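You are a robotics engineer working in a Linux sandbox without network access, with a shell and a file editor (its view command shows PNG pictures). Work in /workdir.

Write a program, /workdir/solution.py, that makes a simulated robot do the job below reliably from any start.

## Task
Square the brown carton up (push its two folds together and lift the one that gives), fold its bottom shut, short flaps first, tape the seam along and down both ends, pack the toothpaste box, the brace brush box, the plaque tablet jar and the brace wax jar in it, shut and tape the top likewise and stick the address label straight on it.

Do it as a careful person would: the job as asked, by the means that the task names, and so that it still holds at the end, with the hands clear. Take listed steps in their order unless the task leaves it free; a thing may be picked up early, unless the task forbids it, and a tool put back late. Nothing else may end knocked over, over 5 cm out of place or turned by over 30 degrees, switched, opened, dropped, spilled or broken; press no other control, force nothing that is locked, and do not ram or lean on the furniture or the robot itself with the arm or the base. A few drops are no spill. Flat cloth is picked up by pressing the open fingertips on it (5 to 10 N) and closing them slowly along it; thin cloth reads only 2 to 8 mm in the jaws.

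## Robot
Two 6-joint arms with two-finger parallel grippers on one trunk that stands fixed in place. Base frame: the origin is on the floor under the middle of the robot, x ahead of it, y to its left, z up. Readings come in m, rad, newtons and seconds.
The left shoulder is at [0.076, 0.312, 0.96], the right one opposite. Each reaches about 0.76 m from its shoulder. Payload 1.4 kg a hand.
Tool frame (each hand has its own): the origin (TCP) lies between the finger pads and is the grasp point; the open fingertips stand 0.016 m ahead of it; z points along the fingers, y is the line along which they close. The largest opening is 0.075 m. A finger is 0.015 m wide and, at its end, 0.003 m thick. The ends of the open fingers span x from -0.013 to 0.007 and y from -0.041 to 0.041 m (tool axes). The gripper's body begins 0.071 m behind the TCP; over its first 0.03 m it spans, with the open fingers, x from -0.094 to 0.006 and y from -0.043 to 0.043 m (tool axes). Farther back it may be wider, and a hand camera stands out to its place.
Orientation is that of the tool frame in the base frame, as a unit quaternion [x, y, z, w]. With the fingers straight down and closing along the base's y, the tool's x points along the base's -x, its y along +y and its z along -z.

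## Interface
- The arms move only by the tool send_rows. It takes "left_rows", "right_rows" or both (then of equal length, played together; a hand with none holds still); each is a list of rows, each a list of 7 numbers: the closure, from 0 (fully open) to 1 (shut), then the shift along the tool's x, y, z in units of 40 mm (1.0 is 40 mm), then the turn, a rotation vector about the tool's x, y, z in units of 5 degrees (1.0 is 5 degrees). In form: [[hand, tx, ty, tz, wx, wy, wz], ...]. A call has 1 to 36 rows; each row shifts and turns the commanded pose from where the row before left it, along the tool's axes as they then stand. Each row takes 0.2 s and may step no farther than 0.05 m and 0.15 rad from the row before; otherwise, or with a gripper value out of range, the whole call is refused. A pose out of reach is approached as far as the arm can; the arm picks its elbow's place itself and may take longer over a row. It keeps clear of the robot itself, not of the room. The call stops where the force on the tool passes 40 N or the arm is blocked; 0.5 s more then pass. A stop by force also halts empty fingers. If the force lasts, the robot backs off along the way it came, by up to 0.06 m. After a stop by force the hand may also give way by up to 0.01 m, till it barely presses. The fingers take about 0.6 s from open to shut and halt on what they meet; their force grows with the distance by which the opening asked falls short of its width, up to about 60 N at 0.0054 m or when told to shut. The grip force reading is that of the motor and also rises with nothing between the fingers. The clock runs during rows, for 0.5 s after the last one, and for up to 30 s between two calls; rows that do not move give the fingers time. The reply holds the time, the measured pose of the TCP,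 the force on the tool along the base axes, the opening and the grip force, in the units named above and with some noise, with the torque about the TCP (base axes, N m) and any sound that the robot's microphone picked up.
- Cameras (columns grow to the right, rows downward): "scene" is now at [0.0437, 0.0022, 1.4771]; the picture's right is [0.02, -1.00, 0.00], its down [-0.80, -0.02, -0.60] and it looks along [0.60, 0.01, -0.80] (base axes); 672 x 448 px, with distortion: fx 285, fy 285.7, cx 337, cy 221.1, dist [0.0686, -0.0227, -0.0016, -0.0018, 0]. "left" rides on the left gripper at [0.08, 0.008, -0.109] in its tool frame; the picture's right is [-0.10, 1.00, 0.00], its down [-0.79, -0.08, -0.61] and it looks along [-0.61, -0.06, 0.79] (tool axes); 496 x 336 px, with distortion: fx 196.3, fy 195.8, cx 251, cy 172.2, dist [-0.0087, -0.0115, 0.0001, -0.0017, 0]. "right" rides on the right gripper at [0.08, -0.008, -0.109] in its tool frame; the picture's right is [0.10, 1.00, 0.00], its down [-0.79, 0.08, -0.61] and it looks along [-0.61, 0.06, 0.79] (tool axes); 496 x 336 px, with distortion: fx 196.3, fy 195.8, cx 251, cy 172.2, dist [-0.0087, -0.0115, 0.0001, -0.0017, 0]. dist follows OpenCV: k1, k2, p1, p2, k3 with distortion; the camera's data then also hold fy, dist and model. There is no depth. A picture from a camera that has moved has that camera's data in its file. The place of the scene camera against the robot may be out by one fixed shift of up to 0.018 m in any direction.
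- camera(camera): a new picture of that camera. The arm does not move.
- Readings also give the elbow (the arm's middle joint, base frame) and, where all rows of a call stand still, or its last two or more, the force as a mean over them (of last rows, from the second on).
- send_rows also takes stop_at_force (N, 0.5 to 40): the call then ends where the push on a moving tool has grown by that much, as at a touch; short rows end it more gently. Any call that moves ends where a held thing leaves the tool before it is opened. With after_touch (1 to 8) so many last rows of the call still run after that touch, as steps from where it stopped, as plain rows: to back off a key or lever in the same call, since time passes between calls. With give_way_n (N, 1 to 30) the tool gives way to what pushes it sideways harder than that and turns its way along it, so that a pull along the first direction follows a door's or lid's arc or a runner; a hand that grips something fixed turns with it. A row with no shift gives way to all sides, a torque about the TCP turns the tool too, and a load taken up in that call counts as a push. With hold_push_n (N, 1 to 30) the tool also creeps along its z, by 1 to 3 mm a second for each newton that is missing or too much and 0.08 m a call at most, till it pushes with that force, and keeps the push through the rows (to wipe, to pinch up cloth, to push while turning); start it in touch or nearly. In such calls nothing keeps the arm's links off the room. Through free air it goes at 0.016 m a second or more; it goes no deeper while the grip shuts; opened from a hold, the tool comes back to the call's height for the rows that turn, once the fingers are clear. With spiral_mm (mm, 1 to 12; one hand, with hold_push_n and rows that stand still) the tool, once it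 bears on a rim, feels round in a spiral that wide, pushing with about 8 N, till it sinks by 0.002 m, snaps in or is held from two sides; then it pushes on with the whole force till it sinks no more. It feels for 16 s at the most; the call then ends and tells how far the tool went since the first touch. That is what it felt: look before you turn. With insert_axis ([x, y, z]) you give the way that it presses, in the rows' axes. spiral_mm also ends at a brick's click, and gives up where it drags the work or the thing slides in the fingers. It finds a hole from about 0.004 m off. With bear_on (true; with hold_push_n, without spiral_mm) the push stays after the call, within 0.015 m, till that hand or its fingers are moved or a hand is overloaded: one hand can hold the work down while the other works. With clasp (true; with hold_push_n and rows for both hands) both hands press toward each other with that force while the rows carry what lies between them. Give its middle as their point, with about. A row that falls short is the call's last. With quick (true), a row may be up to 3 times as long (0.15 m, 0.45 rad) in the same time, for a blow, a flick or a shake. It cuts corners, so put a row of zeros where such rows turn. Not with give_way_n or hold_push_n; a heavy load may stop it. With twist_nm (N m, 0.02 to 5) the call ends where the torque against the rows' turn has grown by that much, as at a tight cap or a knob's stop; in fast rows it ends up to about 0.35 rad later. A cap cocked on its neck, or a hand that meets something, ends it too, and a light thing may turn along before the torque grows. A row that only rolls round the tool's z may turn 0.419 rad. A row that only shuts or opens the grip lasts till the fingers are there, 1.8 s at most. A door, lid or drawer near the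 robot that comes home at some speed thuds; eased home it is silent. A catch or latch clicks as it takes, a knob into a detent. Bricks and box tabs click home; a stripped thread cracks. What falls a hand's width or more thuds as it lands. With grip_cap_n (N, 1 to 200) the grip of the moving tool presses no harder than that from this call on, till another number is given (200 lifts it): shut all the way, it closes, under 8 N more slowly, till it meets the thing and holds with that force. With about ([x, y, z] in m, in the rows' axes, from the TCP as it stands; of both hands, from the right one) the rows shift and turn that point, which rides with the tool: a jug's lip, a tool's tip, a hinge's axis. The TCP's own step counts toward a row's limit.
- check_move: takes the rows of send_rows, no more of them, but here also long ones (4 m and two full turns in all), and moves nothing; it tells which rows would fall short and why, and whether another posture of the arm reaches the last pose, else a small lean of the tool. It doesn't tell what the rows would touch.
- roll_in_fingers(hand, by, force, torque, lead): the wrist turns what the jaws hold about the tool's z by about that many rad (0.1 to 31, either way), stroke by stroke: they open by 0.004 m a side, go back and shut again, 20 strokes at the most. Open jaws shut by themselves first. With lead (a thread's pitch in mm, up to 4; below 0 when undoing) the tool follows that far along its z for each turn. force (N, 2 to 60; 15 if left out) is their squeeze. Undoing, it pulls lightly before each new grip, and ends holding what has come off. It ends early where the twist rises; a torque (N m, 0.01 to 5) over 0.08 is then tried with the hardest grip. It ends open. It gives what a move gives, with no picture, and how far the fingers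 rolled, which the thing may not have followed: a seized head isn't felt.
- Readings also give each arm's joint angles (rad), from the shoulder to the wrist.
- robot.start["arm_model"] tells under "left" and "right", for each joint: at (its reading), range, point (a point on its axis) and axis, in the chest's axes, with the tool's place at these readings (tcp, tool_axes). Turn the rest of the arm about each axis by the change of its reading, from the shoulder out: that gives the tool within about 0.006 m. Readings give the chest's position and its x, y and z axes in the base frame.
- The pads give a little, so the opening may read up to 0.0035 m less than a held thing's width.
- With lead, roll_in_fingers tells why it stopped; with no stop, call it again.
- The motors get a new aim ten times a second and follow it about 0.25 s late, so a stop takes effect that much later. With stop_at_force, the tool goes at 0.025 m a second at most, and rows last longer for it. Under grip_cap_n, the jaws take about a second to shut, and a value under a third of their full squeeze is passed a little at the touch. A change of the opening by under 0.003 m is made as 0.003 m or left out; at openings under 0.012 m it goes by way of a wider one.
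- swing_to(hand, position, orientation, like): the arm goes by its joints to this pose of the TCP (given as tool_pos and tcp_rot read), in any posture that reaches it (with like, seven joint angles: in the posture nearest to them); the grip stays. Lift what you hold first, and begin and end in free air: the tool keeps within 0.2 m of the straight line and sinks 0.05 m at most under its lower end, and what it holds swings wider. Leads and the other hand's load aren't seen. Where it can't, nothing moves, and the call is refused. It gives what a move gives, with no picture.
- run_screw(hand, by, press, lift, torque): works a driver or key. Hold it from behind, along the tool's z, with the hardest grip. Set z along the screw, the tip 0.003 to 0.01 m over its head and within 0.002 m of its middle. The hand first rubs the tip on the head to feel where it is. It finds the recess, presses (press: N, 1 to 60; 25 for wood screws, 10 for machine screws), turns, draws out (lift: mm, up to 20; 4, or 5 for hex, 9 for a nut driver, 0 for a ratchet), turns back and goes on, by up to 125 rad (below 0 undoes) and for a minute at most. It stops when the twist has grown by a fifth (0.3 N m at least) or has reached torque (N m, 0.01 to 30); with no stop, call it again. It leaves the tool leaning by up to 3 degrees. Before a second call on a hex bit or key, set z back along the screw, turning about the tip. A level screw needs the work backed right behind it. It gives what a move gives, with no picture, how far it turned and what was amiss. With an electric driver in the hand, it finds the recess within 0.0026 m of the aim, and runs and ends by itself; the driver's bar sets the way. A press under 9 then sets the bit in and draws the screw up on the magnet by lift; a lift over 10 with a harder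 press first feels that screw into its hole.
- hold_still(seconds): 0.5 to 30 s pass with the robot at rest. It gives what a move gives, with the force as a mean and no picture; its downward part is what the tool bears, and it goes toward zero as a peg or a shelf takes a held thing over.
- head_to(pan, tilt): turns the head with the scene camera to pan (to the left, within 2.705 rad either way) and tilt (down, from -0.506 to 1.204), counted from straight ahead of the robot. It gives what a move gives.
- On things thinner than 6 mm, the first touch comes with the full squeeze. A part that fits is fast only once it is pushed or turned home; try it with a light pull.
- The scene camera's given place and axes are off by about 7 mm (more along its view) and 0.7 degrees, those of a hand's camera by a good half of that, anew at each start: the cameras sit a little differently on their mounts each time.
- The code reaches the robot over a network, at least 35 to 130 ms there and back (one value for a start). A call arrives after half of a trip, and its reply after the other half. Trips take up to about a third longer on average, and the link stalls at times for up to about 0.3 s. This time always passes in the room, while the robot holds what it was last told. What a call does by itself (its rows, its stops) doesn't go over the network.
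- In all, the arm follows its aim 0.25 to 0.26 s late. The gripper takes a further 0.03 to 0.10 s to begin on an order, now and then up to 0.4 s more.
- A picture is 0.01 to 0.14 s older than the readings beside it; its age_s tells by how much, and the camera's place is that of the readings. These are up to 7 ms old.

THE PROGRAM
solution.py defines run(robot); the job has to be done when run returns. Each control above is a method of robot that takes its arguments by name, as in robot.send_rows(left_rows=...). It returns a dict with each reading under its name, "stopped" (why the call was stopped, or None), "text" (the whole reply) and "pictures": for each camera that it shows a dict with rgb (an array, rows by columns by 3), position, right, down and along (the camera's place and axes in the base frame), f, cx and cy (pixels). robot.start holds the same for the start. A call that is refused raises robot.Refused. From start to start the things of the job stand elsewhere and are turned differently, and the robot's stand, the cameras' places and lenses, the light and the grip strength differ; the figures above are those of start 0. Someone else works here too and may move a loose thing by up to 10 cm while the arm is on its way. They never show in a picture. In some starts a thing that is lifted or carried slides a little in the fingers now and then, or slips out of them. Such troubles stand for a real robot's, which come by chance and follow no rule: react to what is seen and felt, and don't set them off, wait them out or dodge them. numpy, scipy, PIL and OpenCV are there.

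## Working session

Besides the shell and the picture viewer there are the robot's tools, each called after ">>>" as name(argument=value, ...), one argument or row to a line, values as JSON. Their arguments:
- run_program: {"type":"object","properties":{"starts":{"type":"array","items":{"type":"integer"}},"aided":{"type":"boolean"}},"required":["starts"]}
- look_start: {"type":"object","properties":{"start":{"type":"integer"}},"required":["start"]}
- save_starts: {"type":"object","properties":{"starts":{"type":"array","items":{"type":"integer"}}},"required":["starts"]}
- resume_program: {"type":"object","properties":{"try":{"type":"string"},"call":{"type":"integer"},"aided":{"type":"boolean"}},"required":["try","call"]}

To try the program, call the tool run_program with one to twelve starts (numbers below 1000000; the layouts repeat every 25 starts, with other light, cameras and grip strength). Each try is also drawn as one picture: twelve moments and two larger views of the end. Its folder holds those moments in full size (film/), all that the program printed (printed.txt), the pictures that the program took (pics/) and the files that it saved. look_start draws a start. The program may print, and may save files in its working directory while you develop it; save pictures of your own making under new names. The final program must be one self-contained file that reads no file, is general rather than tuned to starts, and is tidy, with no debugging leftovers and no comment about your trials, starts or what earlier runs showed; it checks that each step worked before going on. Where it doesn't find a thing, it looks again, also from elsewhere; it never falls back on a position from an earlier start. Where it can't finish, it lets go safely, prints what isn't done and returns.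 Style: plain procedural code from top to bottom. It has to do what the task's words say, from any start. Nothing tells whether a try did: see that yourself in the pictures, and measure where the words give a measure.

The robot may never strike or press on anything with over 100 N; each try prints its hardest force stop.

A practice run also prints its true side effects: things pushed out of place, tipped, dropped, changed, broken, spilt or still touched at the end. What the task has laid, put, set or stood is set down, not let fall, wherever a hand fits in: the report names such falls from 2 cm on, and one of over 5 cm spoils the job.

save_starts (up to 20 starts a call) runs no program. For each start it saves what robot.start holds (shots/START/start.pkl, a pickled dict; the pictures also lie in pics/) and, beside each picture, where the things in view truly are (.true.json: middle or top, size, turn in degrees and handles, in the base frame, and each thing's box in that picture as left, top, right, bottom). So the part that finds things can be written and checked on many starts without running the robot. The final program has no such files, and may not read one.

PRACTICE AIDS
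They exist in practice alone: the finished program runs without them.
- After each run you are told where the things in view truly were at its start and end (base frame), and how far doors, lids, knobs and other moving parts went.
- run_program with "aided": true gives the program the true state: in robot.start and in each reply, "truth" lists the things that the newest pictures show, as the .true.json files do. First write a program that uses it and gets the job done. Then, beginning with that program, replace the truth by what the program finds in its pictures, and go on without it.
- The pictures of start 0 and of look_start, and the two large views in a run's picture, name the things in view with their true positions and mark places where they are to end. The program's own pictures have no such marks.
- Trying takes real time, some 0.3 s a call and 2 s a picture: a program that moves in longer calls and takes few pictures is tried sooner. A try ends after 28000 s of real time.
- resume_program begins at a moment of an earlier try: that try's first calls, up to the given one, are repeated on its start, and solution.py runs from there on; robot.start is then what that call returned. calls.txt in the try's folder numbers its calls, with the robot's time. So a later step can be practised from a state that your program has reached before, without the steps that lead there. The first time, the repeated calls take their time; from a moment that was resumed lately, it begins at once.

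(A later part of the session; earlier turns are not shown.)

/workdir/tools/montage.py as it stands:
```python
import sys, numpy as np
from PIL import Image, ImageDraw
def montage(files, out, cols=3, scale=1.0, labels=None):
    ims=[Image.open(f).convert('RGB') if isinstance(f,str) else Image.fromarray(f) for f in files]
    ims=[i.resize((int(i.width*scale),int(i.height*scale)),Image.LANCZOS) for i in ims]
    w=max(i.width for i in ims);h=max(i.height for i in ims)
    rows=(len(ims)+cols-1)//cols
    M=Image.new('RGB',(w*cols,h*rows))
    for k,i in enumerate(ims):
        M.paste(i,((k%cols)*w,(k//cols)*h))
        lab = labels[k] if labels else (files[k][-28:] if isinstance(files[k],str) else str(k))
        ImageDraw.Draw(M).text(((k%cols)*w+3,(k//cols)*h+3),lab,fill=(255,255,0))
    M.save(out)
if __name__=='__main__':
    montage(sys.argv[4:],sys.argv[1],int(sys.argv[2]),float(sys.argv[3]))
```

```bash
cd /workdir; sed -n 800,1142p dev/job.py; cat tools/mk2.py; cat dev/e2.py; cat dev/o.py
```

```text
    go(**clasp((-offset, start + 0.03, 0.03, 0, 0), (-offset, start, 0.02, 0, 0)), step=0.02)
    go(**clasp((-offset, start, -0.003, 0, 0), (-offset, start, 0, 7, 0)), step=0.004); tr("clasp", *[mm(relative(box, tips(s))) for s in SIDES])
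    for stage in ((0.015 - offset, start + 0.025, 0, 7, 0), (0.025 - offset, 0.175, 0, 7, 10), (0.015 - offset, 0.185, 0, 7, 25), (-offset, 0.18, 0, 7, 30), (-offset, 0.14, 0, 7, 20), (-offset, 0.0715 + offset, 0, 7, 10)):
        go(**clasp(stage), step=0.006, turn=3); tr("tumble", *[mm(relative(box, tips(s))) for s in SIDES])
    go(**clasp((-offset, 0.0715 + offset, 0, 0, 10), (-offset, 0.0715 + offset, 0.025, 0, 10)), step=0.006)
    go(**clasp((-offset, 0.2, 0.06, 0, 0)))
    box = find_carton(carton(within(box, 0.01 - offset, 0, 0), box.yaw, 180 - box.skew, lower=90, lying=True), box, reach=0.08, skew=1)
    require(box.lying, "the carton did not swing over")


# ---------------------------------------------------------------- packing

def article(name, colour, sides, off_middle, dip, place, hand):
    """A thing to pack: how far off its middle it is gripped and how its free end dips, where the fingertips let go and how they point."""
    return SimpleNamespace(name=name, colour=colour, sides=V(*sides), off_middle=off_middle, dip=dip, place=place, hand=hand)


# The boxes lie across the carton and the jars stand near its middle, where the short flaps swing clear of them.
ITEMS = (article("toothpaste box", "blue", (0.125, 0.036, 0.03), 0.038, 8, (-0.035, -0.016, 0.040), (0, 0)),
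         article("brace brush box", "green", (0.09, 0.045, 0.022), 0.032, 22, (-0.037, -0.062, 0.046), (0, 16)),
         article("plaque tablet jar", "purple", (0.038, 0.038, 0.04), 0, 0, (0.013, 0.033, 0.042), (-90, 0)),
         article("brace wax jar", "orange", (0.042, 0.042, 0.032), 0, 0, (-0.038, 0.036, 0.038), (0, 0)))
SQUARE = np.array([(-0.5, -0.5), (0.5, -0.5), (0.5, 0.5), (-0.5, 0.5)])
DISC = np.array([(cos(a) / 2, sin(a) / 2) for a in range(0, 360, 20)])


def postures(item):
    """How an item may rest: its sides, its outline, the outline of its top's coloured part, and its yaw."""
    length, width, height = item.sides
    if item.off_middle:
        return ([(item.sides, SQUARE, SQUARE * (1, 0.58) + (0, 0.21), yaw) for yaw in range(0, 360, 3)]
                + [(V(length, height, width), SQUARE, SQUARE, yaw) for yaw in range(0, 180, 3)])
    return [(item.sides, DISC, DISC, None)] + [(V(height, width, width), SQUARE, SQUARE, yaw) for yaw in range(0, 180, 10)]


def match_item(view, item, middle, sides, foot, top, yaw):
    """Colour on the item's top counts for a place, colour around its silhouette against it, print on its white strip for it."""
    half, height, G = int(sides[0] / 2 / CELL) + 14, 0.004 + sides[2], rz(yaw or 0)
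    mask, origin = colour_map(view, item.colour, height, middle, half * CELL + 0.025)
    rim, face = (points * sides[:2] @ G[:2, :2].T for points in (foot, top))
    silhouette = np.r_[rim, rim + (view.p[:2] - middle - rim) * sides[2] / (view.p[2] - TABLE)]
    template = np.full((2 * half + 1,) * 2, -1, np.float32)
    for points, value in ((silhouette, 0), (rim, -1), (face, 1)):
        cv2.fillConvexPoly(template, cv2.convexHull(np.rint(16 * (points / CELL + half)).astype(np.int32)), value, shift=4)
    _, score, _, cell = cv2.minMaxLoc(cv2.matchTemplate(morphed(mask, cv2.MORPH_CLOSE, 0.006).astype(np.float32), template, cv2.TM_CCORR))
    c = on_table(origin + (V(*cell) + half) * CELL)
    score = score / (template > 0).sum() - 0.1 * (sides is not item.sides)
    if top is not foot:
        strip = c + height * Z + np.linspace(V(-0.45, -0.29, 0), V(0.45, -0.29, 0), 60) * sides @ G.T
        score += min(sample(view, strip).mean(1).std(), 0.2) - 0.1
    return SimpleNamespace(c=c, yaw=yaw, sides=sides, score=score)


def see_item(view, item, near, reach):
    """The item, if it is to be seen outside the carton near this place."""
    mask, origin = colour_map(view, item.colour, item.sides[2], near, reach + item.sides[0])
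    mask = morphed(morphed(mask, cv2.MORPH_CLOSE, 0.006), cv2.MORPH_OPEN, 0.007)
    stats, middles = cv2.connectedComponentsWithStats(morphed(mask, cv2.MORPH_CLOSE, 0.022))[2:]
    found = []
    for area, middle in zip(stats[1:, 4] * CELL ** 2 / item.sides[:2].prod(), middles[1:] * CELL + origin):
        point = on_table(middle, 0.03)
        free = outside(point, S.box) > 0.012 and not hidden(view.p, point[None], carton_quads(S.box))[0]
        if free and 0.25 < area < 3.5 and size(middle - near[:2]) < reach and middle[0] < S.tray.c[0] + 0.22:
            found += [match_item(view, item, middle, *posture) for posture in postures(item)]
    return max((match for match in found if match.score > 0.45), key=lambda match: match.score, default=None)


def eased(side, point, R, axis=None):
    """R, tilted away from the robot about an axis as little as lets the wrist reach the point."""
    if axis is None:
        axis = rz(heading(point - V(0.06, -0.3 * MIRROR[side], 0))) @ Y
    return max((rot(axis, -tilt) @ R for tilt in range(0, 46, 3)), key=lambda Q: min(room(side, point - TIP * Q[:, 2], Q), 6))


BITE, OVER = 0.0105, 0.215


def approach(item, lying):
    """The azimuth of the hand that takes an item with most room to the carton and in the wrist."""
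    def merit(azimuth):
        ends = lying.c + np.array([V(-0.12, 0, 0), V(0.1, 0, 0), V(0, 0.05, 0), V(0, -0.05, 0)]) @ rz(azimuth).T
        wrist = room("left", lying.c + 0.04 * Z, lean(azimuth, 0))
        return min(outside(ends, S.box).min(), 0.02) + 0.002 * min(wrist, 10) - 0.00005 * abs(wrap(azimuth + 90 * bool(item.off_middle)))

    return max(range(-90, 91, 30) if lying.yaw is None else (lying.yaw, lying.yaw + 180), key=merit)


def locate(item):
    """Look for the item outside the carton: in the scene picture or else from over the tray, then from right above it."""
    rest()
    near = see_item(look("scene"), item, S.tray.c - 0.05 * Y, 0.3)
    if not near:
        swing(left=facing(S.tray.c - 0.08 * X, lean(-20, 15), 0.36), wait=1)
        near = see_item(look("left"), item, S.tray.c - 0.05 * Y, 0.3)
    for _ in range(4):
        if near:
            swing(left=facing(near.c + near.sides[2] * Z, eased("left", near.c + 0.1 * Z, lean(approach(item, near), 0)), 0.21), wait=1)
            before, near = near, see_item(look("left"), item, near.c, 0.15)
            if near and size(near.c - before.c) < 0.03:
                return near


def pick(item, lying):
    """Take the item by its upper edge, a box near one end, and lift it above the flaps."""; say("  item", mm(lying.c), lying.yaw, round(lying.score, 2), mm(lying.sides))
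    azimuth, (_, width, height) = approach(item, lying), lying.sides
    lying.bite = BITE if item.off_middle or lying.yaw is None else width / 2 + 0.004
    point = lying.c - (item.off_middle + 0.0015) * rz(azimuth)[:, 0] + (0.004 + height - lying.bite) * Z

    def over(lift):
        return at("left", point + lift * Z, eased("left", point + lift * Z, lean(azimuth, item.dip)))

    go(left=(*over(0.05)[:2], min(width + 0.028, JAWS)), step=0.03)
    go(left=[over(0.025), over(0)], step=0.01); tr("at", mm(tips("left") - point))
    grip("left", 0, cap=15, wait=8, thing="item")
    S.way_back = [over(TABLE + OVER - point[2]), over(0.03), over(0)]
    require(abs(opening("left") - width + 0.002) < 0.006, f"the {item.name} was missed"); tr("held", mm(opening("left")))
    go(left=over(0.02), step=0.008)
    go(left=[over(lift) for lift in np.linspace(0.06, TABLE + OVER - point[2], 4)], step=0.02)


def overhang(view, item, lying):
    """How much farther than intended the held box reaches out from the fingertips toward the camera."""
    reach, bottom = np.arange(0.05, 0, -0.001), lying.sides[2] - lying.bite
    points = np.stack(np.broadcast_arrays(reach[:, None], np.linspace(-0.01, 0.01, 7), bottom), -1)
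    seen = coloured(view, item.colour, tips("left") + points @ (pose("left")[1] @ rot(Y, item.dip)).T)
    return reach[(seen.mean(1) > 0.3).argmax()] - (item.sides[0] / 2 - item.off_middle - 0.0015)


def put_in(item, lying):
    """Carry the held item over the flaps, lower it as deep as the hand goes and let it go."""
    def way(height, shift=0.0):
        point, (azimuth, roll) = within(S.box, item.place[0] + shift, item.place[1], height), item.hand
        return at("left", point, eased("left", point, lean(S.box.yaw + azimuth, 0) @ rot(X, roll * min(1, (OVER - height) / 0.06))))

    halfway = between(aim("left"), way(OVER), 0.5, TIP * Z)
    go(left=[(halfway[0] + 0.005 * Z, halfway[1]), way(OVER)], step=0.025, turn=5, wait=1)
    view = look("left")
    require(glance("left", view), "the carton has moved")
    shift = np.clip(overhang(view, item, lying), -0.015, 0.008) if item.off_middle else 0; say("  shift", mm(shift))
    heights = np.linspace(OVER, item.place[2], 7)
    go(left=[way(height, shift) for height in heights], step=0.01, turn=4); tr("low", mm(relative(S.box, tips("left"))), mm(opening("left")))
    require(opening("left") > lying.sides[1] - 0.008, f"the {item.name} has slipped out")
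    grip("left", opening("left") + 0.012)
    go(left=[way(height, shift) for height in heights[::-1]], step=0.02)


def packed(item):
    """Look down into the carton for the item's colour."""
    point = within(S.box, -0.01, 0.035, OVER + 0.015)
    swing(left=at("left", point, eased("left", point, lean(S.box.yaw - 90, 0)), gap=JAWS), wait=2)
    floor = np.array([within(S.box, v, u, 0.035) for v in np.arange(-0.066, 0.067, 0.003) for u in np.arange(-0.096, 0.097, 0.003)])
    area = coloured(look("left"), item.colour, floor).sum() * 0.003 ** 2; say("  area", round(area / item.sides[:2].prod(), 2))
    return area > 0.2 * item.sides[:2].prod()


def pack(item):
    lying = locate(item)
    if lying:
        pick(item, lying)
        put_in(item, lying)
    require(packed(item), f"the {item.name} is not in the carton")


# ---------------------------------------------------------------- the label

LABEL, PINCH = V(0.102, 0.066), 0.036


def see_label(view, height, near, reach, yaw=0):
    """The place and yaw at which the label's outline has most white inside it and least around it."""
    mask, origin = colour_map(view, "white", height, near, reach + 48 * CELL)
    mask = cv2.GaussianBlur(morphed(mask, cv2.MORPH_CLOSE, 0.008).astype(np.float32), (0, 0), 1.2)
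    grid, found = np.stack(np.meshgrid(*[np.arange(-48, 49) * CELL] * 2), -1), []
    for turn in np.arange(yaw - 40, yaw + 40, 1.0):
        beyond = (abs(grid @ rz(turn)[:2, :2]) - LABEL / 2).max(-1)
        inside = np.clip(0.5 - beyond / CELL, 0, 1)
        around = (1 - inside) * (beyond < 0.008)
        _, score, _, cell = cv2.minMaxLoc(cv2.matchTemplate(mask, (inside / inside.sum() - around / around.sum()).astype(np.float32), cv2.TM_CCORR))
        found.append(SimpleNamespace(c=on_table(origin + (V(*cell) + 48) * CELL), yaw=turn, score=score))
    return max((label for label in found if label.score > 0.45), key=lambda label: label.score, default=None)


def pinch_at(point, yaw, pitch, gap=None, offset=np.zeros(3), twist=0):
    """Jaws across the label's end, which points along yaw and down by pitch, and sits in them with an offset and twist."""
    A = rz(yaw) @ rot(Y, pitch) @ rz(-twist)
    return at("right", point - A @ offset, A @ lean(-35, 90, 90), gap=gap)


def take_label():
    """Raise the end of the label that stands out of the feeder on the lower finger, pinch it there and lift it off."""
    near = S.feeder.c - 0.03 * X
    for _ in range(4):
        swing(right=facing(near + 0.075 * Z, lean(-20, 10), 0.2), wait=1)
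        label = see_label(look("right"), 0.075, near, 0.14)
        if not label:
            rest()
            near = (see_label(look("scene"), 0.075, S.feeder.c, 0.2) or SimpleNamespace(c=near)).c
        elif size(label.c - near) > 0.03:
            near = label.c
        else:
            break
    require(label, "the label is not to be seen on its feeder"); say("  label", mm(label.c), round(label.yaw, 1))

    def end(x, y, z, pitch, gap=None):
        return pinch_at(label.c + rz(label.yaw) @ V(x - PINCH, y, 0.075 + z), label.yaw, pitch, gap)

    swing(right=end(-0.03, 0.01, 0.05, 48, 0.05), wait=1)
    label = see_label(look("right"), 0.075, label.c, 0.015, label.yaw); say("  closer", label and (mm(label.c), label.yaw, round(label.score, 2)))
    require(label, "the label has moved")
    go(right=[end(-0.015, 0.005, 0.008, 48), end(0.002, 0, -0.002, 48)], step=0.01); tr("under", mm(tips("right") - label.c))
    go(right=[end(0.006, 0, 0.002, 48, 0.041), end(0.01, 0, 0.006, 48, 0.032)], step=0.003, wait=2); tr("touch", mm(tips("right") - label.c), mm(TRUTH.get("address label", {}).get("centre", 0)))
    go(right=[end(0.009, 0, 0.014, 48, 0.025), end(0.008, 0, 0.022, 48, 0.015)], step=0.004)
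    grip("right", 0, cap=20, thing="label"); tr("pinched", opening("right"), mm(tips("right") - label.c), mm(TRUTH.get("address label", {}).get("centre", 0)))
    go(right=[end(-0.005, 0, 0.045, 55), end(-0.02, 0, 0.12, 55)], step=0.006)


def seen_from(view, point, A):
    """The view in a frame in which the plane through a point with the axes A is the table top, and the point its origin."""
    return SimpleNamespace(**{**vars(view), "p": (view.p - point) @ A + TABLE * Z, "R": A.T @ view.R})


def stick_label():
    """Land the label's free end on the near flap and lower the rest. The left hand pins it while the right one pulls off."""
    def arc(angle, pitch, lift=-0.003, beyond=0.0, ahead=0.0):
        point = on_top(-0.03, ahead + LABEL[0] / 2 - (length + beyond) * cos(angle), (length + beyond) * sin(angle) + lift)
        return pinch_at(point, S.box.yaw + 90, pitch, offset=offset, twist=twist)

    def dab(u, height=0.0, down=0.0):
        return at("left", on_top(-0.03, u, height), along_seam(40), -down * Z, 0.03)

    if not S.held["right"]:
        take_label()
    length, offset, twist = LABEL[0] / 2 + PINCH, np.zeros(3), 0
    swing(left=facing(on_top(0, 0.05), along_seam(20), 0.28), wait=1)
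    require(glance("left"), "the carton has moved")
    go(left=facing(on_top(-0.03, 0.09, 0.07), along_seam(20), 0.25))
    swing(right=arc(65, 62, 0.025, ahead=0.06), wait=3)
    A = rz(S.box.yaw + 90) @ rot(Y, 66)
    label = see_label(seen_from(look("left"), tips("right") + PINCH * A[:, 0], A), 0, np.zeros(3), 0.03)
    S.held["right"] = label and "label"
    require(label, "the label is not in the fingers"); say("  in hand", mm(label.c), round(label.yaw, 1))
    length, offset, twist = length + label.c[0], (label.c[1] - (PINCH + label.c[0]) * sin(label.yaw)) * Y, label.yaw
    go(right=arc(65, 62, 0.02), step=0.012)
    go(right=[arc(65, 62, 0.012), arc(62, 60), arc(50, 55), arc(35, 50), arc(20, 45), arc(10, 42)], step=0.005); tr("laid", *lab())
    swing(left=dab(0.03, 0.05))
    go(left=[dab(0.012, 0.015), dab(0.008, -0.001), dab(0.008, 0, 11)], step=0.005); tr("pinned", *lab())
    grip("right", 0.015)
    go(right=arc(6, 42, 0, 0.038), step=0.005); tr("pulled", *lab())
    go(right=arc(25, 50, 0, 0.06), step=0.01)
    rest("right")
    go(left=[dab(0.008, 0, 4), dab(0.008, 0.012)], step=0.006)
    for u in (-0.04, -0.014, 0.038):
        go(left=[dab(u, 0.012), dab(u, -0.001), dab(u, 0, 5), dab(u, 0.012)], step=0.006)
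    rest()


def check_label():
    swing(left=facing(on_top(0, 0.04), along_seam(15), 0.27), wait=1)
    view = look("left")
    require(glance("left", view), "the carton has moved")
    label = see_label(view, on_top(0, 0)[2] - TABLE, on_top(-0.03, 0), 0.05, S.box.yaw + 90); say("  on top", label and (mm(relative(S.box, label.c)), round(label.yaw - S.box.yaw - 90, 1)))
    require(label and abs(label.yaw - S.box.yaw - 90) < 8, "the label does not lie straight on the carton")
    rest()


# ---------------------------------------------------------------- the job

def let_go():
    """Draw the hands out of the work. The gun and an item go back to where they were taken; the label stays in the fingers."""
    for side in SIDES:
        (p, R), thing = pose(side), S.held[side]
        with suppress(Trouble):
            if thing == "gun" and opening(side) > 0.015:
                go(right=(p + 0.08 * Z, R), step=0.02)
                if held_gun()[1][2, 2] < 0.8:
                    go(right=aside(), step=0.03)
                lay_gun(S.gun)
            elif thing == "item" and opening(side) > 0.015:
                go(left=[(V(p[0], p[1], max(p[2], TABLE + OVER + TIP)), R)] * (p[2] > TABLE + 0.1 or outside(p, S.box) == 0) + S.way_back[:-1], step=0.025)
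                go(left=S.way_back[-1], step=0.008)
        with suppress(Trouble):
            S.pivot[side] = TIP * Z
            if S.held[side] not in (None, "label"):
                grip(side, min(opening(side) + 0.025, JAWS))
            p, R = pose(side)
            if size(p - REST[side][0]) > 0.03:
                go(**{side: (p - 0.05 * R[:, 2], R)}, step=0.02)
        with suppress(Trouble):
            rest(side)


def attempt(step, *states, flaps=()):
    """Do a step. After a mishap, find the carton again and start over. It may have got into other states, or had flaps bent."""
    for tries_left in (3, 2, 1, 0):
        try:
            return step()
        except Trouble as trouble:
            pass; say("MISHAP", trouble, frames(trouble)); tr("then")
            if not tries_left:
                raise
        let_go()
        with suppress(Trouble):
            if find_carton(S.box, *[variant(**state) for state in states]).skew < 165:
                recheck(S.box, *flaps, flaps=8, skew=4); mark("again")


def shut_and_tape():
    attempt(fold_short_flaps, {"upper": V(0, 88, 0, 88)}, flaps=(LEFT, RIGHT)); mark("short")
    attempt(turn_carton, {"yaw": 35}, {"yaw": S.bench.yaw}); mark("turn")
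    attempt(fold_near_flap, flaps=(NEAR,)); mark("near")
    attempt(fold_far_flap, flaps=(FAR,)); mark("far")
    attempt(tape, {"upper": V(50, 90, 50, 90)}, {"upper": V(90, 90, 90, 90)}); mark("tape")


def run(robot):
    begin(robot)
    undone = ["squaring the carton up", "shutting and taping its bottom", "packing it", "shutting and taping its top", "labelling it"]
    try:
        rest()
        S.robot.head_to(pan=0.0, tilt=1.05)
        attempt(calibrate)
        attempt(survey)
        plan(); mark("cal")
        attempt(square_up, *[{"skew": skew} for skew in (178, 150, 125, 100)]); mark("square")
        undone.pop(0)
        attempt(stand_up, {"lying": False, "c": S.stand, "yaw": 10}); mark("stand")
        shut_and_tape()
        undone.pop(0)
        attempt(tumble, {"lying": True, "lower": 90, "upper": np.zeros(4)}); S.round = 1; mark("tumble")
        attempt(stand_up, {"lying": False, "c": S.stand, "yaw": 10}); mark("stand")
        for item in ITEMS:
            attempt(lambda: pack(item)); mark(item.name)
        undone.pop(0)
        attempt(lambda: recheck(S.box)); mark("filled")
        shut_and_tape()
        attempt(put_gun_back); mark("gun")
        undone.pop(0)
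        attempt(stick_label); tr("label", *lab())
        attempt(check_label)
        print("The carton is packed, taped and labelled.")
    except Trouble as trouble:
        let_go()
        print(f"Stopped because {trouble}. Not done: {', '.join(undone)}."); say("GAVE UP", trouble)
import sys,glob,base64,zlib,os,pickle,re
# mk2.py exp.py [run call [start]]
os.chdir('/workdir')
src=open('dev/core.py').read()+(open('dev/job.py').read() if os.path.exists('dev/job.py') else '')
src=src.replace('\ndef run(robot):','\ndef final_run(robot):')
blob=None
if len(sys.argv)>2:
    d=sorted(glob.glob(f'runs/{int(sys.argv[2]):03d}_'+(f'start{sys.argv[4]}' if len(sys.argv)>4 else '*')))[0]
    blob=base64.b64encode(zlib.compress(pickle.load(open(d+'/snap.pkl','rb'))[int(sys.argv[3])])); print('resume',d,sys.argv[3])
src+='BLOB = %r\n'%blob+open('dev/dbg.py').read()+open(sys.argv[1]).read()
compile(src,'s','exec'); open('solution.py','w').write(src)
def main():
    final_run(S.robot)
"""offline: core + job + helpers"""
import sys,os,glob,pickle,time
sys.path[:0]=['/workdir/dev','/workdir/tools']
BLOB=None
exec(open('/workdir/dev/core.py').read()+(open('/workdir/dev/job.py').read() if os.path.exists('/workdir/dev/job.py') else '')+open('/workdir/dev/dbg.py').read())
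from montage import montage
loud=sight; sight=_sight
S.x=np.zeros(N); S.P=np.diag(DOUBT**2); S.n=0
def rundir(n,st=None): return sorted(glob.glob(f'/workdir/runs/{int(n):03d}_'+('*' if st is None else f'start{st}')))[0]
def pics(n,st=None):
    D=pickle.load(open(rundir(n,st)+'/pics.pkl','rb'))
    for d in D: d['P']['rgb']=cv2.imdecode(d['P']['rgb'],1); d['T']={t['name']:t for t in d['truth'] or []}
    return D
def state(d):
    for k,v in pickle.loads(d['S']).items(): setattr(S,k,v)
def draw(view,shape,z,im=None,col=(0,255,255),zoom=2):
    im=cv2.resize(view.rgb,None,fx=zoom,fy=zoom,interpolation=cv2.INTER_CUBIC) if im is None else im
    place,_=outline(view,shape,z,8/zoom)
    for u in place(z): cv2.circle(im,tuple(np.rint(((u+0.5)*zoom-0.5)*16).astype(int)),14,col,-1,cv2.LINE_AA,4)
    return im
def refit(d,zoom=1,crop=None):
    state(d); v=develop(d['name'],d['P']); r=sight(v,shape_of(S.guess)); im=cv2.resize(v.rgb,None,fx=zoom,fy=zoom,interpolation=cv2.INTER_CUBIC)
    place,normal=outline(v,shape_of(S.guess),r.z,6 if d['name']!='scene' else 3.5); uv=place(r.z); e,dark=edge_strength(v,uv,normal,6,True)
    m=2.5*1.5*gaussian_filter1d(e,1.5,1,mode='constant')[:,12]
    for u,a,k in zip(uv,m,dark[:,12]): cv2.circle(im,tuple(np.rint(((u+0.5)*zoom-0.5)*16).astype(int)),16,(0,0,255) if k else (0,255,0) if a>0.12 else (255,255,0) if a>0.05 else (255,0,0),-1,cv2.LINE_AA,4)
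    print(d['n'],d['name'],f'{r.score:.0f}/{r.share:.2f}/{r.count}',mm(r.z[:3]),np.round(r.z[3:6],1),np.round(r.z[6:]*[1e3,1e3,1,1,1,1,1,1],1))
    return im if crop is None else im[crop[1]*zoom:crop[3]*zoom,crop[0]*zoom:crop[2]*zoom]
def wall(d,end,box=None,top=0.125):
    state(d); v=develop(d['name'],d['P']); b=box or S.box
    vs=np.arange(-0.08,0.08,0.0005)*-end; hs=np.arange(top,-0.005,-0.0005)
    P=b.c+np.stack(np.broadcast_arrays(vs[None,:],end*0.1035,hs[:,None]),-1)@rz(b.yaw).T
    im=cv2.remap(v.rgb,pixels(v,P).astype(np.float32),None,cv2.INTER_CUBIC)
    for h in np.arange(0,top,0.01):
        y=int((top-h)/0.0005); cv2.line(im,(0,y),(12,y),(255,255,255),1); cv2.putText(im,str(int(round(h*1000))),(14,y+4),0,0.35,(255,255,255),1)
    return im
```

```bash
cd /workdir; python3 tools/mk2.py dev/e2.py; cat dev/dbg.py | head -120; cat tools/sum.py
```

```text
# ================================================================ development harness
import pickle, base64, zlib, time, copy
np.set_printoptions(precision=3, suppress=True, linewidth=200)
SNAP = {}; TRUTH = {}; PICS = []; MASKS = []
def snapshot():
    d = {k: v for k, v in vars(S).items() if k not in ("robot", "view", "seen")}
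    d["reply"] = {k: v for k, v in S.reply.items() if k.startswith(("left", "right", "text"))}
    return pickle.dumps(d)
class Counted:
    def __init__(s, r): s._r = r; s.Refused = r.Refused; s.start = r.start
    def __getattr__(s, k):
        f = getattr(s._r, k)
        def g(**kw):
            SNAP[S.n] = snapshot(); S.n += 1
            r = f(**kw)
            if r.get("truth"):
                S.seen = r["truth"]
                for t in r["truth"]: TRUTH[t["name"]] = t
            if k == "camera":
                P = dict(r["pictures"][kw["camera"]]); P["rgb"] = cv2.imencode(".png", P["rgb"])[1]
                PICS.append(dict(n=S.n, name=kw["camera"], P=P, truth=r.get("truth"), S=SNAP[S.n - 1]))
            if k == "send_rows":
                odd = [l for l in r["text"].split("\n") if l and not l.startswith(("left_", "right_", "chest", "head", "t:", "left joints", "right joints", "heard: rip", "heard: snap", "truth", "stops so far"))]
                if r["stopped"] or odd: say("!!", r["stopped"] or "", " / ".join(odd)[:300])
            return r
        return g
def mm(v): return np.rint(1000 * np.asarray(v)).astype(int)
def force(side): return V(*S.reply[side + "_contact_force"])
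LOG = []
def say(*a):
    if "robot" in vars(S): LOG.append(" ".join(map(str, (f"[{S.n}]",) + a)))
    else: print(f"[{S.n}]", *a)
def flaps():
    tr = {t["name"][13:]: t for t in getattr(S, "seen", []) if t["name"].startswith("brown carton")}
    out = " ".join(f"{''.join(w[0] for w in k.split()).upper()}={t['now']:.0f}" for k, t in sorted(tr.items()) if "now" in t and abs(t["now"]) >= 1.5 and k not in ("back wall", "right wall") and not ("bottom" in k and t["now"] > 89.4 and getattr(S, "round", 0) == 1))
    if "" in tr: out += f" |{mm(tr['']['centre'])} {tr['']['yaw']:.0f} {tr['']['tilt']}"
    return out
def tr(*a):
    if "truth" not in S.robot.start: return say(*a)
    S.robot.camera(camera="scene"); say(*a, np.rint(force("left")).astype(int), np.rint(force("right")).astype(int), flaps())
def mark(name):
    b = S.box; seen = {t["name"][13:]: t for t in getattr(S, "seen", []) if t["name"].startswith("brown carton")}
    q = carton_quads(b); walls = q[::3].mean(1)
    e = [min((walls - t["centre"] for t in [t]).__next__(), key=size) for k, t in seen.items() if k in ("", "back wall", "left wall", "right wall")]
    say("MARK", name, mm(b.c[:2]), f"yaw {b.yaw:.1f} skew {b.skew:.1f}", np.rint(b.upper).astype(int), "err", mm(np.median(e, 0)) if e else "", flaps())
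_sight = sight
def sight(view, shape, brown=True):
    r = _sight(view, shape, brown)
    if view.name != "scene": say(f"  sight {view.name} {r.score:.0f}/{r.share:.2f}/{r.count}", mm(r.z[:3]), np.round(r.z[3:6], 1), mm(r.z[6:8] - S.x[N:N + 2]))
    return r
def run(robot):
    if BLOB:
        for k, v in pickle.loads(zlib.decompress(base64.b64decode(BLOB))).items(): setattr(S, k, v)
        S.reply = getattr(S, "reply", robot.start)
        if isinstance(S.heard, str): S.heard = []
    else: begin(robot)
    S.n = getattr(S, "n", 0); S.robot = Counted(robot)
    try: main()
    except Exception as e:
        import traceback; say("FAILED", repr(e), [f"{f.name}:{f.lineno}" for f in traceback.extract_tb(e.__traceback__)][1:]); print(LOG[-1][:400])
    finally:
        open("log.txt", "w").write("\n".join(LOG) + "\n")
        SNAP[S.n] = snapshot(); pickle.dump(SNAP, open("snap.pkl", "wb")); pickle.dump(PICS, open("pics.pkl", "wb"))
def peek(side):
    """true minus calibrated reading of the tips, by the hand camera"""
    v = look(side); b = S.box; prior = np.diag(np.r_[[0.006] * 3, [2] * 3, [1e-4] * 2, 0.01, 2, [25] * 4] ** 2)
    t = {k["name"][13:]: k for k in S.seen if k["name"].startswith("brown carton")}
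    r = fit(v, shape_of(b), np.zeros(14), prior); d = r.z[:3] + np.cross(np.radians(r.z[3:6]), tips(side) - v.p)
    say("  peek", side, f"{r.share:.2f}/{r.count}", mm(rz(b.yaw).T @ d), np.round(r.z[3:6], 1), np.rint(r.z[9:]))
def show_tape():
    b = S.box; h = on_top(0, 0)[2] - TABLE
    swing(left=facing(within(b, 0, 0.1, h - 0.01), lean(b.yaw - 90 - 25, 40, -30), 0.2), wait=1); look("left"); rest()
    swing(right=facing(within(b, 0, -0.1, h - 0.01), lean(b.yaw + 90 - 60, 40, -30), 0.2), wait=1); look("right"); rest()
def where():
    h = "".join(w[0] for w in S.heard)
    return mm(relative(S.box, held_gun()[0] - on_top(0, 0) + S.box.c)), h
def lab():
    t = TRUTH.get("address label")
    return (mm(relative(S.box, V(*t["centre"]))), round(wrap(t["yaw"] - S.box.yaw, 180)), t["tilt"], t["foot_top_z"]) if t else ()
def frames(e):
    import traceback
    return " ".join(f"{f.name}:{f.lineno}" for f in traceback.extract_tb(e.__traceback__) if f.name not in ("attempt", "require", "play", "travel", "go", "<lambda>"))
# sum.py run [start] [-v] : compact summary of logs
import sys,glob,re
v='-v' in sys.argv; a=[x for x in sys.argv[1:] if x[0]!='-']
for d in sorted(glob.glob(f'/workdir/runs/{int(a[0]):03d}_start'+(a[1] if len(a)>1 else '*')),key=lambda p:int(p.split('start')[-1])):
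    print('==',d.split('/')[-1]); marks=[]
    try: L=open(d+'/log.txt').read().split('\n')
    except Exception as e: print('no log'); continue
    for l in L:
        if v:
            if 'sight' not in l and 'bend' not in l and '  scene' not in l: print(l[:170])
        elif ' MARK ' in l: m=re.match(r'\[(\d+)\] MARK (\w+)',l); marks.append(m[2]+m[1])
        elif re.search(r'MISHAP|FAILED|GAVE|!!|on top|\] off |\] label ',l) and 'heard: snap' not in l: print(' ',re.sub(r'stopped in (row.*?); the commanded.*?one( stopped.*)?',r'\1',l)[:190])
    if marks: print(' ',' '.join(marks))
```

>>> run_program(
  starts=[8,10,11,12],
)

```text
start 8: the program ran to its end; ended at 1462 s after 585 calls; force stops 0; side effects: none; picture: runs/098_start8/film.png
truly, at the start (base frame, m): brown carton middle [0.458, 0.038, 0.742], turned -72.0 degrees; toothpaste box middle [0.608, 0.29, 0.759], turned -90.0 degrees; brown carton inside top [0.415, 0.024, 0.813], turned -72.0 degrees; brace brush box middle [0.525, 0.29, 0.755], turned -90.0 degrees; plaque tablet jar middle [0.43, 0.33, 0.764], turned -90.0 degrees; brace wax jar middle [0.43, 0.252, 0.76], turned -90.0 degrees; address label middle [0.531, -0.434, 0.815], turned -83.0 degrees; brown carton left bottom flap middle [0.37, 0.042, 0.748], turned to 0.0 degrees (shut 90.0, open 0.0); brown carton front bottom flap middle [0.375, 0.012, 0.742], turned to 0.0 degrees (shut 90.0, open 0.0); white goods tray middle [0.51, 0.29, 0.745], turned -90.0 degrees; brown carton back bottom flap middle [0.418, -0.122, 0.751], turned to 0.0 degrees (shut 90.0, open 0.0); brown carton left wall middle [0.449, 0.067, 0.748], turned to 2.0 degrees (shut 90.0, open 0.0); brown carton left top flap middle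 [0.527, 0.092, 0.748], turned to 0.0 degrees (shut 90.0, open 0.0); brown carton back wall middle [0.5, -0.095, 0.751], turned to 178.0 degrees (shut 90.0, open 0.0); brown carton front top flap middle [0.54, 0.064, 0.742], turned to 0.0 degrees (shut 90.0, open 0.0); folded teal t-shirt middle [0.494, 0.532, 0.792], turned -90.0 degrees
truly, at the end (base frame, m): brown carton middle [0.509, 0.074, 0.792], turned -38.0 degrees; address label middle [0.447, -0.011, 0.845], turned 52.0 degrees; folded teal t-shirt middle [0.494, 0.532, 0.792], turned -90.0 degrees; folded teal t-shirt middle [0.495, 0.533, 0.771], turned -89.0 degrees; folded teal t-shirt middle [0.499, 0.526, 0.75], turned -91.0 degrees; label feeder middle [0.563, -0.43, 0.777], turned -83.0 degrees; white goods tray middle [0.51, 0.29, 0.745], turned -90.0 degrees; red tape gun middle [0.502, -0.283, 0.769], turned -1.0 degrees
truly, parts that move: brown carton left bottom flap turns from 90 (shut) to 0 (open) degrees: 0 at the start, 0 to 164.8 on the way, 89.8 at the end; brown carton front bottom flap turns from 90 (shut) to 0 (open) degrees: 0 at the start, -1.3 to 90.4 on the way, 90.1 at the end; brown carton back bottom flap turns from 90 (shut) to 0 (open) degrees: 0 at the start, -19.1 to 90.4 on the way, 90.2 at the end; brown carton left wall turns from 90 (shut) to 0 (open) degrees: 2 at the start, 2 to 135 on the way, 87.3 at the end; brown carton left top flap turns from 90 (shut) to 0 (open) degrees: 0 at the start, 0 to 164.6 on the way, 90 at the end; brown carton back wall turns from 90 (shut) to 0 (open) degrees: 178 at the start, 45 to 178 on the way, 92.7 at the end; brown carton front top flap turns from 90 (shut) to 0 (open) degrees: 0 at the start, -15.5 to 90.3 on the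 way, 90.3 at the end; brown carton back top flap turns from 90 (shut) to 0 (open) degrees: 0 at the start, -0.2 to 90.3 on the way, 90.3 at the end
The carton is packed, taped and labelled.

start 10: the program ran to its end; ended at 1263 s after 515 calls; force stops 0; side effects: none; picture: runs/098_start10/film.png
truly, at the start (base frame, m): brown carton middle [0.496, 0.056, 0.742], turned -79.0 degrees; toothpaste box middle [0.608, 0.29, 0.759], turned -90.0 degrees; brown carton inside top [0.452, 0.047, 0.813], turned -79.0 degrees; brace brush box middle [0.525, 0.29, 0.755], turned -90.0 degrees; plaque tablet jar middle [0.43, 0.33, 0.764], turned -90.0 degrees; brace wax jar middle [0.43, 0.252, 0.76], turned -90.0 degrees; address label middle [0.445, -0.432, 0.815], turned -95.0 degrees; brown carton back bottom flap middle [0.439, -0.098, 0.751], turned to 0.0 degrees (shut 90.0, open 0.0); brown carton front bottom flap middle [0.411, 0.039, 0.742], turned to 0.0 degrees (shut 90.0, open 0.0); brown carton left bottom flap middle [0.409, 0.069, 0.748], turned to 0.0 degrees (shut 90.0, open 0.0); folded teal t-shirt middle [0.494, 0.532, 0.792], turned -90.0 degrees; folded teal t-shirt middle [0.495, 0.533, 0.771], turned -89.0 degrees; brown carton back wall middle [0.523, -0.082, 0.751], turned to 178.0 degrees (shut 90.0, open 0.0); brown carton left wall middle [0.49, 0.085, 0.748], turned to 2.0 degrees (shut 90.0, open 0.0); folded teal t-shirt middle [0.499, 0.526, 0.75], turned -91.0 degrees; red tape gun middle [0.502, -0.26, 0.769], turned 6.0 degrees
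truly, at the end (base frame, m): brown carton middle [0.495, 0.076, 0.792], turned -37.0 degrees; brown carton inside top [0.452, 0.018, 0.748], turned -37.0 degrees; address label middle [0.438, -0.007, 0.845], turned 53.0 degrees; label feeder middle [0.476, -0.435, 0.777], turned -95.0 degrees; folded teal t-shirt middle [0.494, 0.532, 0.792], turned -90.0 degrees; folded teal t-shirt middle [0.495, 0.533, 0.771], turned -89.0 degrees; folded teal t-shirt middle [0.499, 0.526, 0.75], turned -91.0 degrees; white goods tray middle [0.51, 0.29, 0.745], turned -90.0 degrees; red tape gun middle [0.503, -0.259, 0.769], turned 5.0 degrees
truly, parts that move: brown carton back bottom flap turns from 90 (shut) to 0 (open) degrees: 0 at the start, -19.3 to 90.4 on the way, 90.3 at the end; brown carton front bottom flap turns from 90 (shut) to 0 (open) degrees: 0 at the start, -1.5 to 90.4 on the way, 90.1 at the end; brown carton left bottom flap turns from 90 (shut) to 0 (open) degrees: 0 at the start, 0 to 164.7 on the way, 89.8 at the end; brown carton back wall turns from 90 (shut) to 0 (open) degrees: 178 at the start, 45 to 178 on the way, 92.8 at the end; brown carton left wall turns from 90 (shut) to 0 (open) degrees: 2 at the start, 2 to 135 on the way, 87.2 at the end; brown carton left top flap turns from 90 (shut) to 0 (open) degrees: 0 at the start, 0 to 164.4 on the way, 90 at the end; brown carton front top flap turns from 90 (shut) to 0 (open) degrees: 0 at the start, -16.7 to 90.4 on the way, 90.3 at the end; brown carton back top flap turns from 90 (shut) to 0 (open) degrees: 0 at the start, -0.8 to 90.3 on the way, 90.2 at the end
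The carton is packed, taped and labelled.

start 11: the program ran to its end; ended at 1271 s after 523 calls; force stops 0; side effects: none; picture: runs/098_start11/film.png
truly, at the start (base frame, m): brown carton middle [0.465, 0.02, 0.742], turned -90.0 degrees; toothpaste box middle [0.558, 0.24, 0.759], turned -90.0 degrees; brown carton inside top [0.42, 0.02, 0.813], turned -90.0 degrees; brace brush box middle [0.475, 0.24, 0.755], turned -90.0 degrees; plaque tablet jar middle [0.38, 0.28, 0.764], turned -90.0 degrees; brace wax jar middle [0.38, 0.202, 0.76], turned -90.0 degrees; address label middle [0.421, -0.47, 0.815], turned -96.0 degrees; brown carton back bottom flap middle [0.379, -0.12, 0.751], turned to 0.0 degrees (shut 90.0, open 0.0); folded teal t-shirt middle [0.444, 0.482, 0.792], turned -90.0 degrees; brown carton front bottom flap middle [0.379, 0.02, 0.742], turned to 0.0 degrees (shut 90.0, open 0.0); folded teal t-shirt middle [0.445, 0.483, 0.771], turned -89.0 degrees; brown carton left bottom flap middle [0.383, 0.05, 0.748], turned to 0.0 degrees (shut 90.0, open 0.0); brown carton back wall middle [0.465, -0.12, 0.751], turned to 178.0 degrees (shut 90.0, open 0.0); folded teal t-shirt middle [0.449, 0.476, 0.75], turned -91.0 degrees; brown carton left wall middle [0.465, 0.05, 0.748], turned to 2.0 degrees (shut 90.0, open 0.0); red tape gun middle [0.454, -0.288, 0.769], turned 7.0 degrees
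truly, at the end (base frame, m): brown carton middle [0.513, 0.053, 0.792], turned -36.0 degrees; brown carton inside top [0.471, -0.006, 0.748], turned -36.0 degrees; address label middle [0.455, -0.029, 0.845], turned 52.0 degrees; folded teal t-shirt middle [0.444, 0.482, 0.792], turned -90.0 degrees; label feeder middle [0.453, -0.473, 0.777], turned -96.0 degrees; folded teal t-shirt middle [0.445, 0.483, 0.771], turned -89.0 degrees; folded teal t-shirt middle [0.449, 0.476, 0.75], turned -91.0 degrees; red tape gun middle [0.455, -0.286, 0.769], turned 7.0 degrees; white goods tray middle [0.46, 0.24, 0.745], turned -90.0 degrees
truly, parts that move: brown carton back bottom flap turns from 90 (shut) to 0 (open) degrees: 0 at the start, -21.5 to 90.4 on the way, 90.2 at the end; brown carton front bottom flap turns from 90 (shut) to 0 (open) degrees: 0 at the start, -1.5 to 90.4 on the way, 90.1 at the end; brown carton left bottom flap turns from 90 (shut) to 0 (open) degrees: 0 at the start, 0 to 164.4 on the way, 89.7 at the end; brown carton back wall turns from 90 (shut) to 0 (open) degrees: 178 at the start, 45 to 178 on the way, 92.8 at the end; brown carton left wall turns from 90 (shut) to 0 (open) degrees: 2 at the start, 2 to 135 on the way, 87.2 at the end; brown carton left top flap turns from 90 (shut) to 0 (open) degrees: 0 at the start, 0 to 163.8 on the way, 90.5 at the end; brown carton front top flap turns from 90 (shut) to 0 (open) degrees: 0 at the start, -16.2 to 90.3 on the way, 90.3 at the end; brown carton back top flap turns from 90 (shut) to 0 (open) degrees: 0 at the start, -0.3 to 90.3 on the way, 90.2 at the end
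The carton is packed, taped and labelled.

start 12: the program ran to its end; ended at 1196 s after 494 calls; force stops 0; side effects: none; picture: runs/098_start12/film.png
truly, at the start (base frame, m): brown carton middle [0.408, -0.007, 0.742], turned -94.0 degrees; toothpaste box middle [0.558, 0.24, 0.759], turned -90.0 degrees; brown carton inside top [0.364, -0.003, 0.813], turned -94.0 degrees; brace brush box middle [0.475, 0.24, 0.755], turned -90.0 degrees; plaque tablet jar middle [0.38, 0.28, 0.764], turned -90.0 degrees; brace wax jar middle [0.38, 0.202, 0.76], turned -90.0 degrees; address label middle [0.408, -0.468, 0.815], turned -92.0 degrees; label feeder middle [0.44, -0.469, 0.777], turned -92.0 degrees; folded teal t-shirt middle [0.444, 0.482, 0.792], turned -90.0 degrees; folded teal t-shirt middle [0.445, 0.483, 0.771], turned -89.0 degrees; red tape gun middle [0.47, -0.32, 0.769], turned -1.0 degrees; folded teal t-shirt middle [0.449, 0.476, 0.75], turned -91.0 degrees; brown carton right wall middle [0.396, -0.176, 0.744], turned to 2.0 degrees (shut 90.0, open 0.0); brown carton right bottom flap middle [0.314, -0.17, 0.744], turned to -0.0 degrees (shut 90.0, open 0.0); brown carton right top flap middle [0.479, -0.182, 0.744], turned to -0.0 degrees (shut 90.0, open 0.0); brown carton back wall middle [0.398, -0.146, 0.751], turned to 178.0 degrees (shut 90.0, open 0.0)
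truly, at the end (base frame, m): brown carton middle [0.49, 0.042, 0.792], turned -36.0 degrees; brown carton inside top [0.448, -0.016, 0.748], turned -36.0 degrees; address label middle [0.432, -0.043, 0.845], turned 53.0 degrees; folded teal t-shirt middle [0.444, 0.482, 0.792], turned -90.0 degrees; folded teal t-shirt middle [0.445, 0.483, 0.771], turned -89.0 degrees; label feeder middle [0.44, -0.469, 0.777], turned -92.0 degrees; folded teal t-shirt middle [0.449, 0.476, 0.75], turned -91.0 degrees; red tape gun middle [0.473, -0.324, 0.769], turned -2.0 degrees; white goods tray middle [0.46, 0.24, 0.745], turned -90.0 degrees
truly, parts that move: brown carton right wall turns from 90 (shut) to 0 (open) degrees: 2 at the start, 2 to 96.9 on the way, 87.2 at the end; brown carton right bottom flap turns from 90 (shut) to 0 (open) degrees: -0 at the start, -0 to 165.5 on the way, 89.7 at the end; brown carton right top flap turns from 90 (shut) to 0 (open) degrees: -0 at the start, -0 to 164.4 on the way, 90.4 at the end; brown carton back wall turns from 90 (shut) to 0 (open) degrees: 178 at the start, 45 to 178 on the way, 92.8 at the end; brown carton back bottom flap turns from 90 (shut) to 0 (open) degrees: 0 at the start, -18.6 to 90.4 on the way, 90.2 at the end; brown carton left bottom flap turns from 90 (shut) to 0 (open) degrees: 0 at the start, 0 to 165.3 on the way, 89.7 at the end; brown carton front bottom flap turns from 90 (shut) to 0 (open) degrees: 0 at the start, -0.6 to 90.4 on the way, 90.1 at the end; brown carton left wall turns from 90 (shut) to 0 (open) degrees: 2 at the start, 2 to 135 on the way, 87.2 at the end
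The carton is packed, taped and labelled.
```

```bash
cd /workdir; python3 tools/sum.py 98
```

```text
== 098_start8
  [211] MISHAP the tape does not stick tape:1314
  [258] off [ -3 146 -47] rrrrrrrrrrrrrrrrs
  [339] MISHAP the brace brush box was missed pack:1511 pick:1468
  [493] !! row 5 (right hand): the held thing left the tool
  [493] MISHAP a move was cut short (row 5 (right hand): the held thing left the tool) tape:1311 take_gun:812
  [532] off [ -1 142 -48] rrrrrrrrrrrrrrrrsrsrs
  [584]   on top (array([-31,   0,   0]), np.float64(-1.0))
  cal19 square63 stand79 broken104 short116 turn132 near148 far165 again229 tape268 tumble301 stand317 toothpaste332 again349 brace364 plaque380 brace396 filled403 broken425 short437 turn453 near470 far487 again502 tape542 gun555
== 098_start10
  [230] off [  1 141 -48] rrrrrrrrrrrrrrrrs
  [462] off [  3 141 -47] rrrrrrrrrrrrrrrrsrs
  [514]   on top (array([-26,  -2,   0]), np.float64(0.0))
  cal19 square84 stand100 broken125 short137 turn153 near169 far188 tape240 tumble263 stand279 toothpaste294 brace310 plaque326 brace342 filled349 broken371 short383 turn399 near415 far432 tape472 gun485
== 098_start11
  [210] off [  1 138 -50] rrrrrrrrrrrrrrrs
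  [257] !! row 5 (left hand): the held thing left the tool
  [308] MISHAP the plaque tablet jar was missed pack:1511 pick:1468
  [470] off [  3 138 -46] rrrrrrrrrrrrrrrs
  [522]   on top (array([-26,   2,   0]), np.float64(-1.0))
  cal19 square64 stand80 broken106 short118 turn134 near150 far168 tape220 tumble253 stand270 toothpaste285 brace301 again318 plaque333 brace349 filled356 broken378 short390 turn406 near422 far440 tape480 gun493
== 098_start12
  [197] off [  0 143 -46] rrrrrrrrrrrrrrrrrs
  [441] off [  0 136 -47] rrrrrrrrrrrrrrs
  [493]   on top (array([-30,  -3,   0]), np.float64(-1.0))
  cal19 square52 stand68 broken92 short104 turn120 near136 far154 tape207 tumble240 stand256 toothpaste271 brace287 plaque303 brace319 filled326 broken348 short360 turn376 near393 far411 tape451 gun464
```

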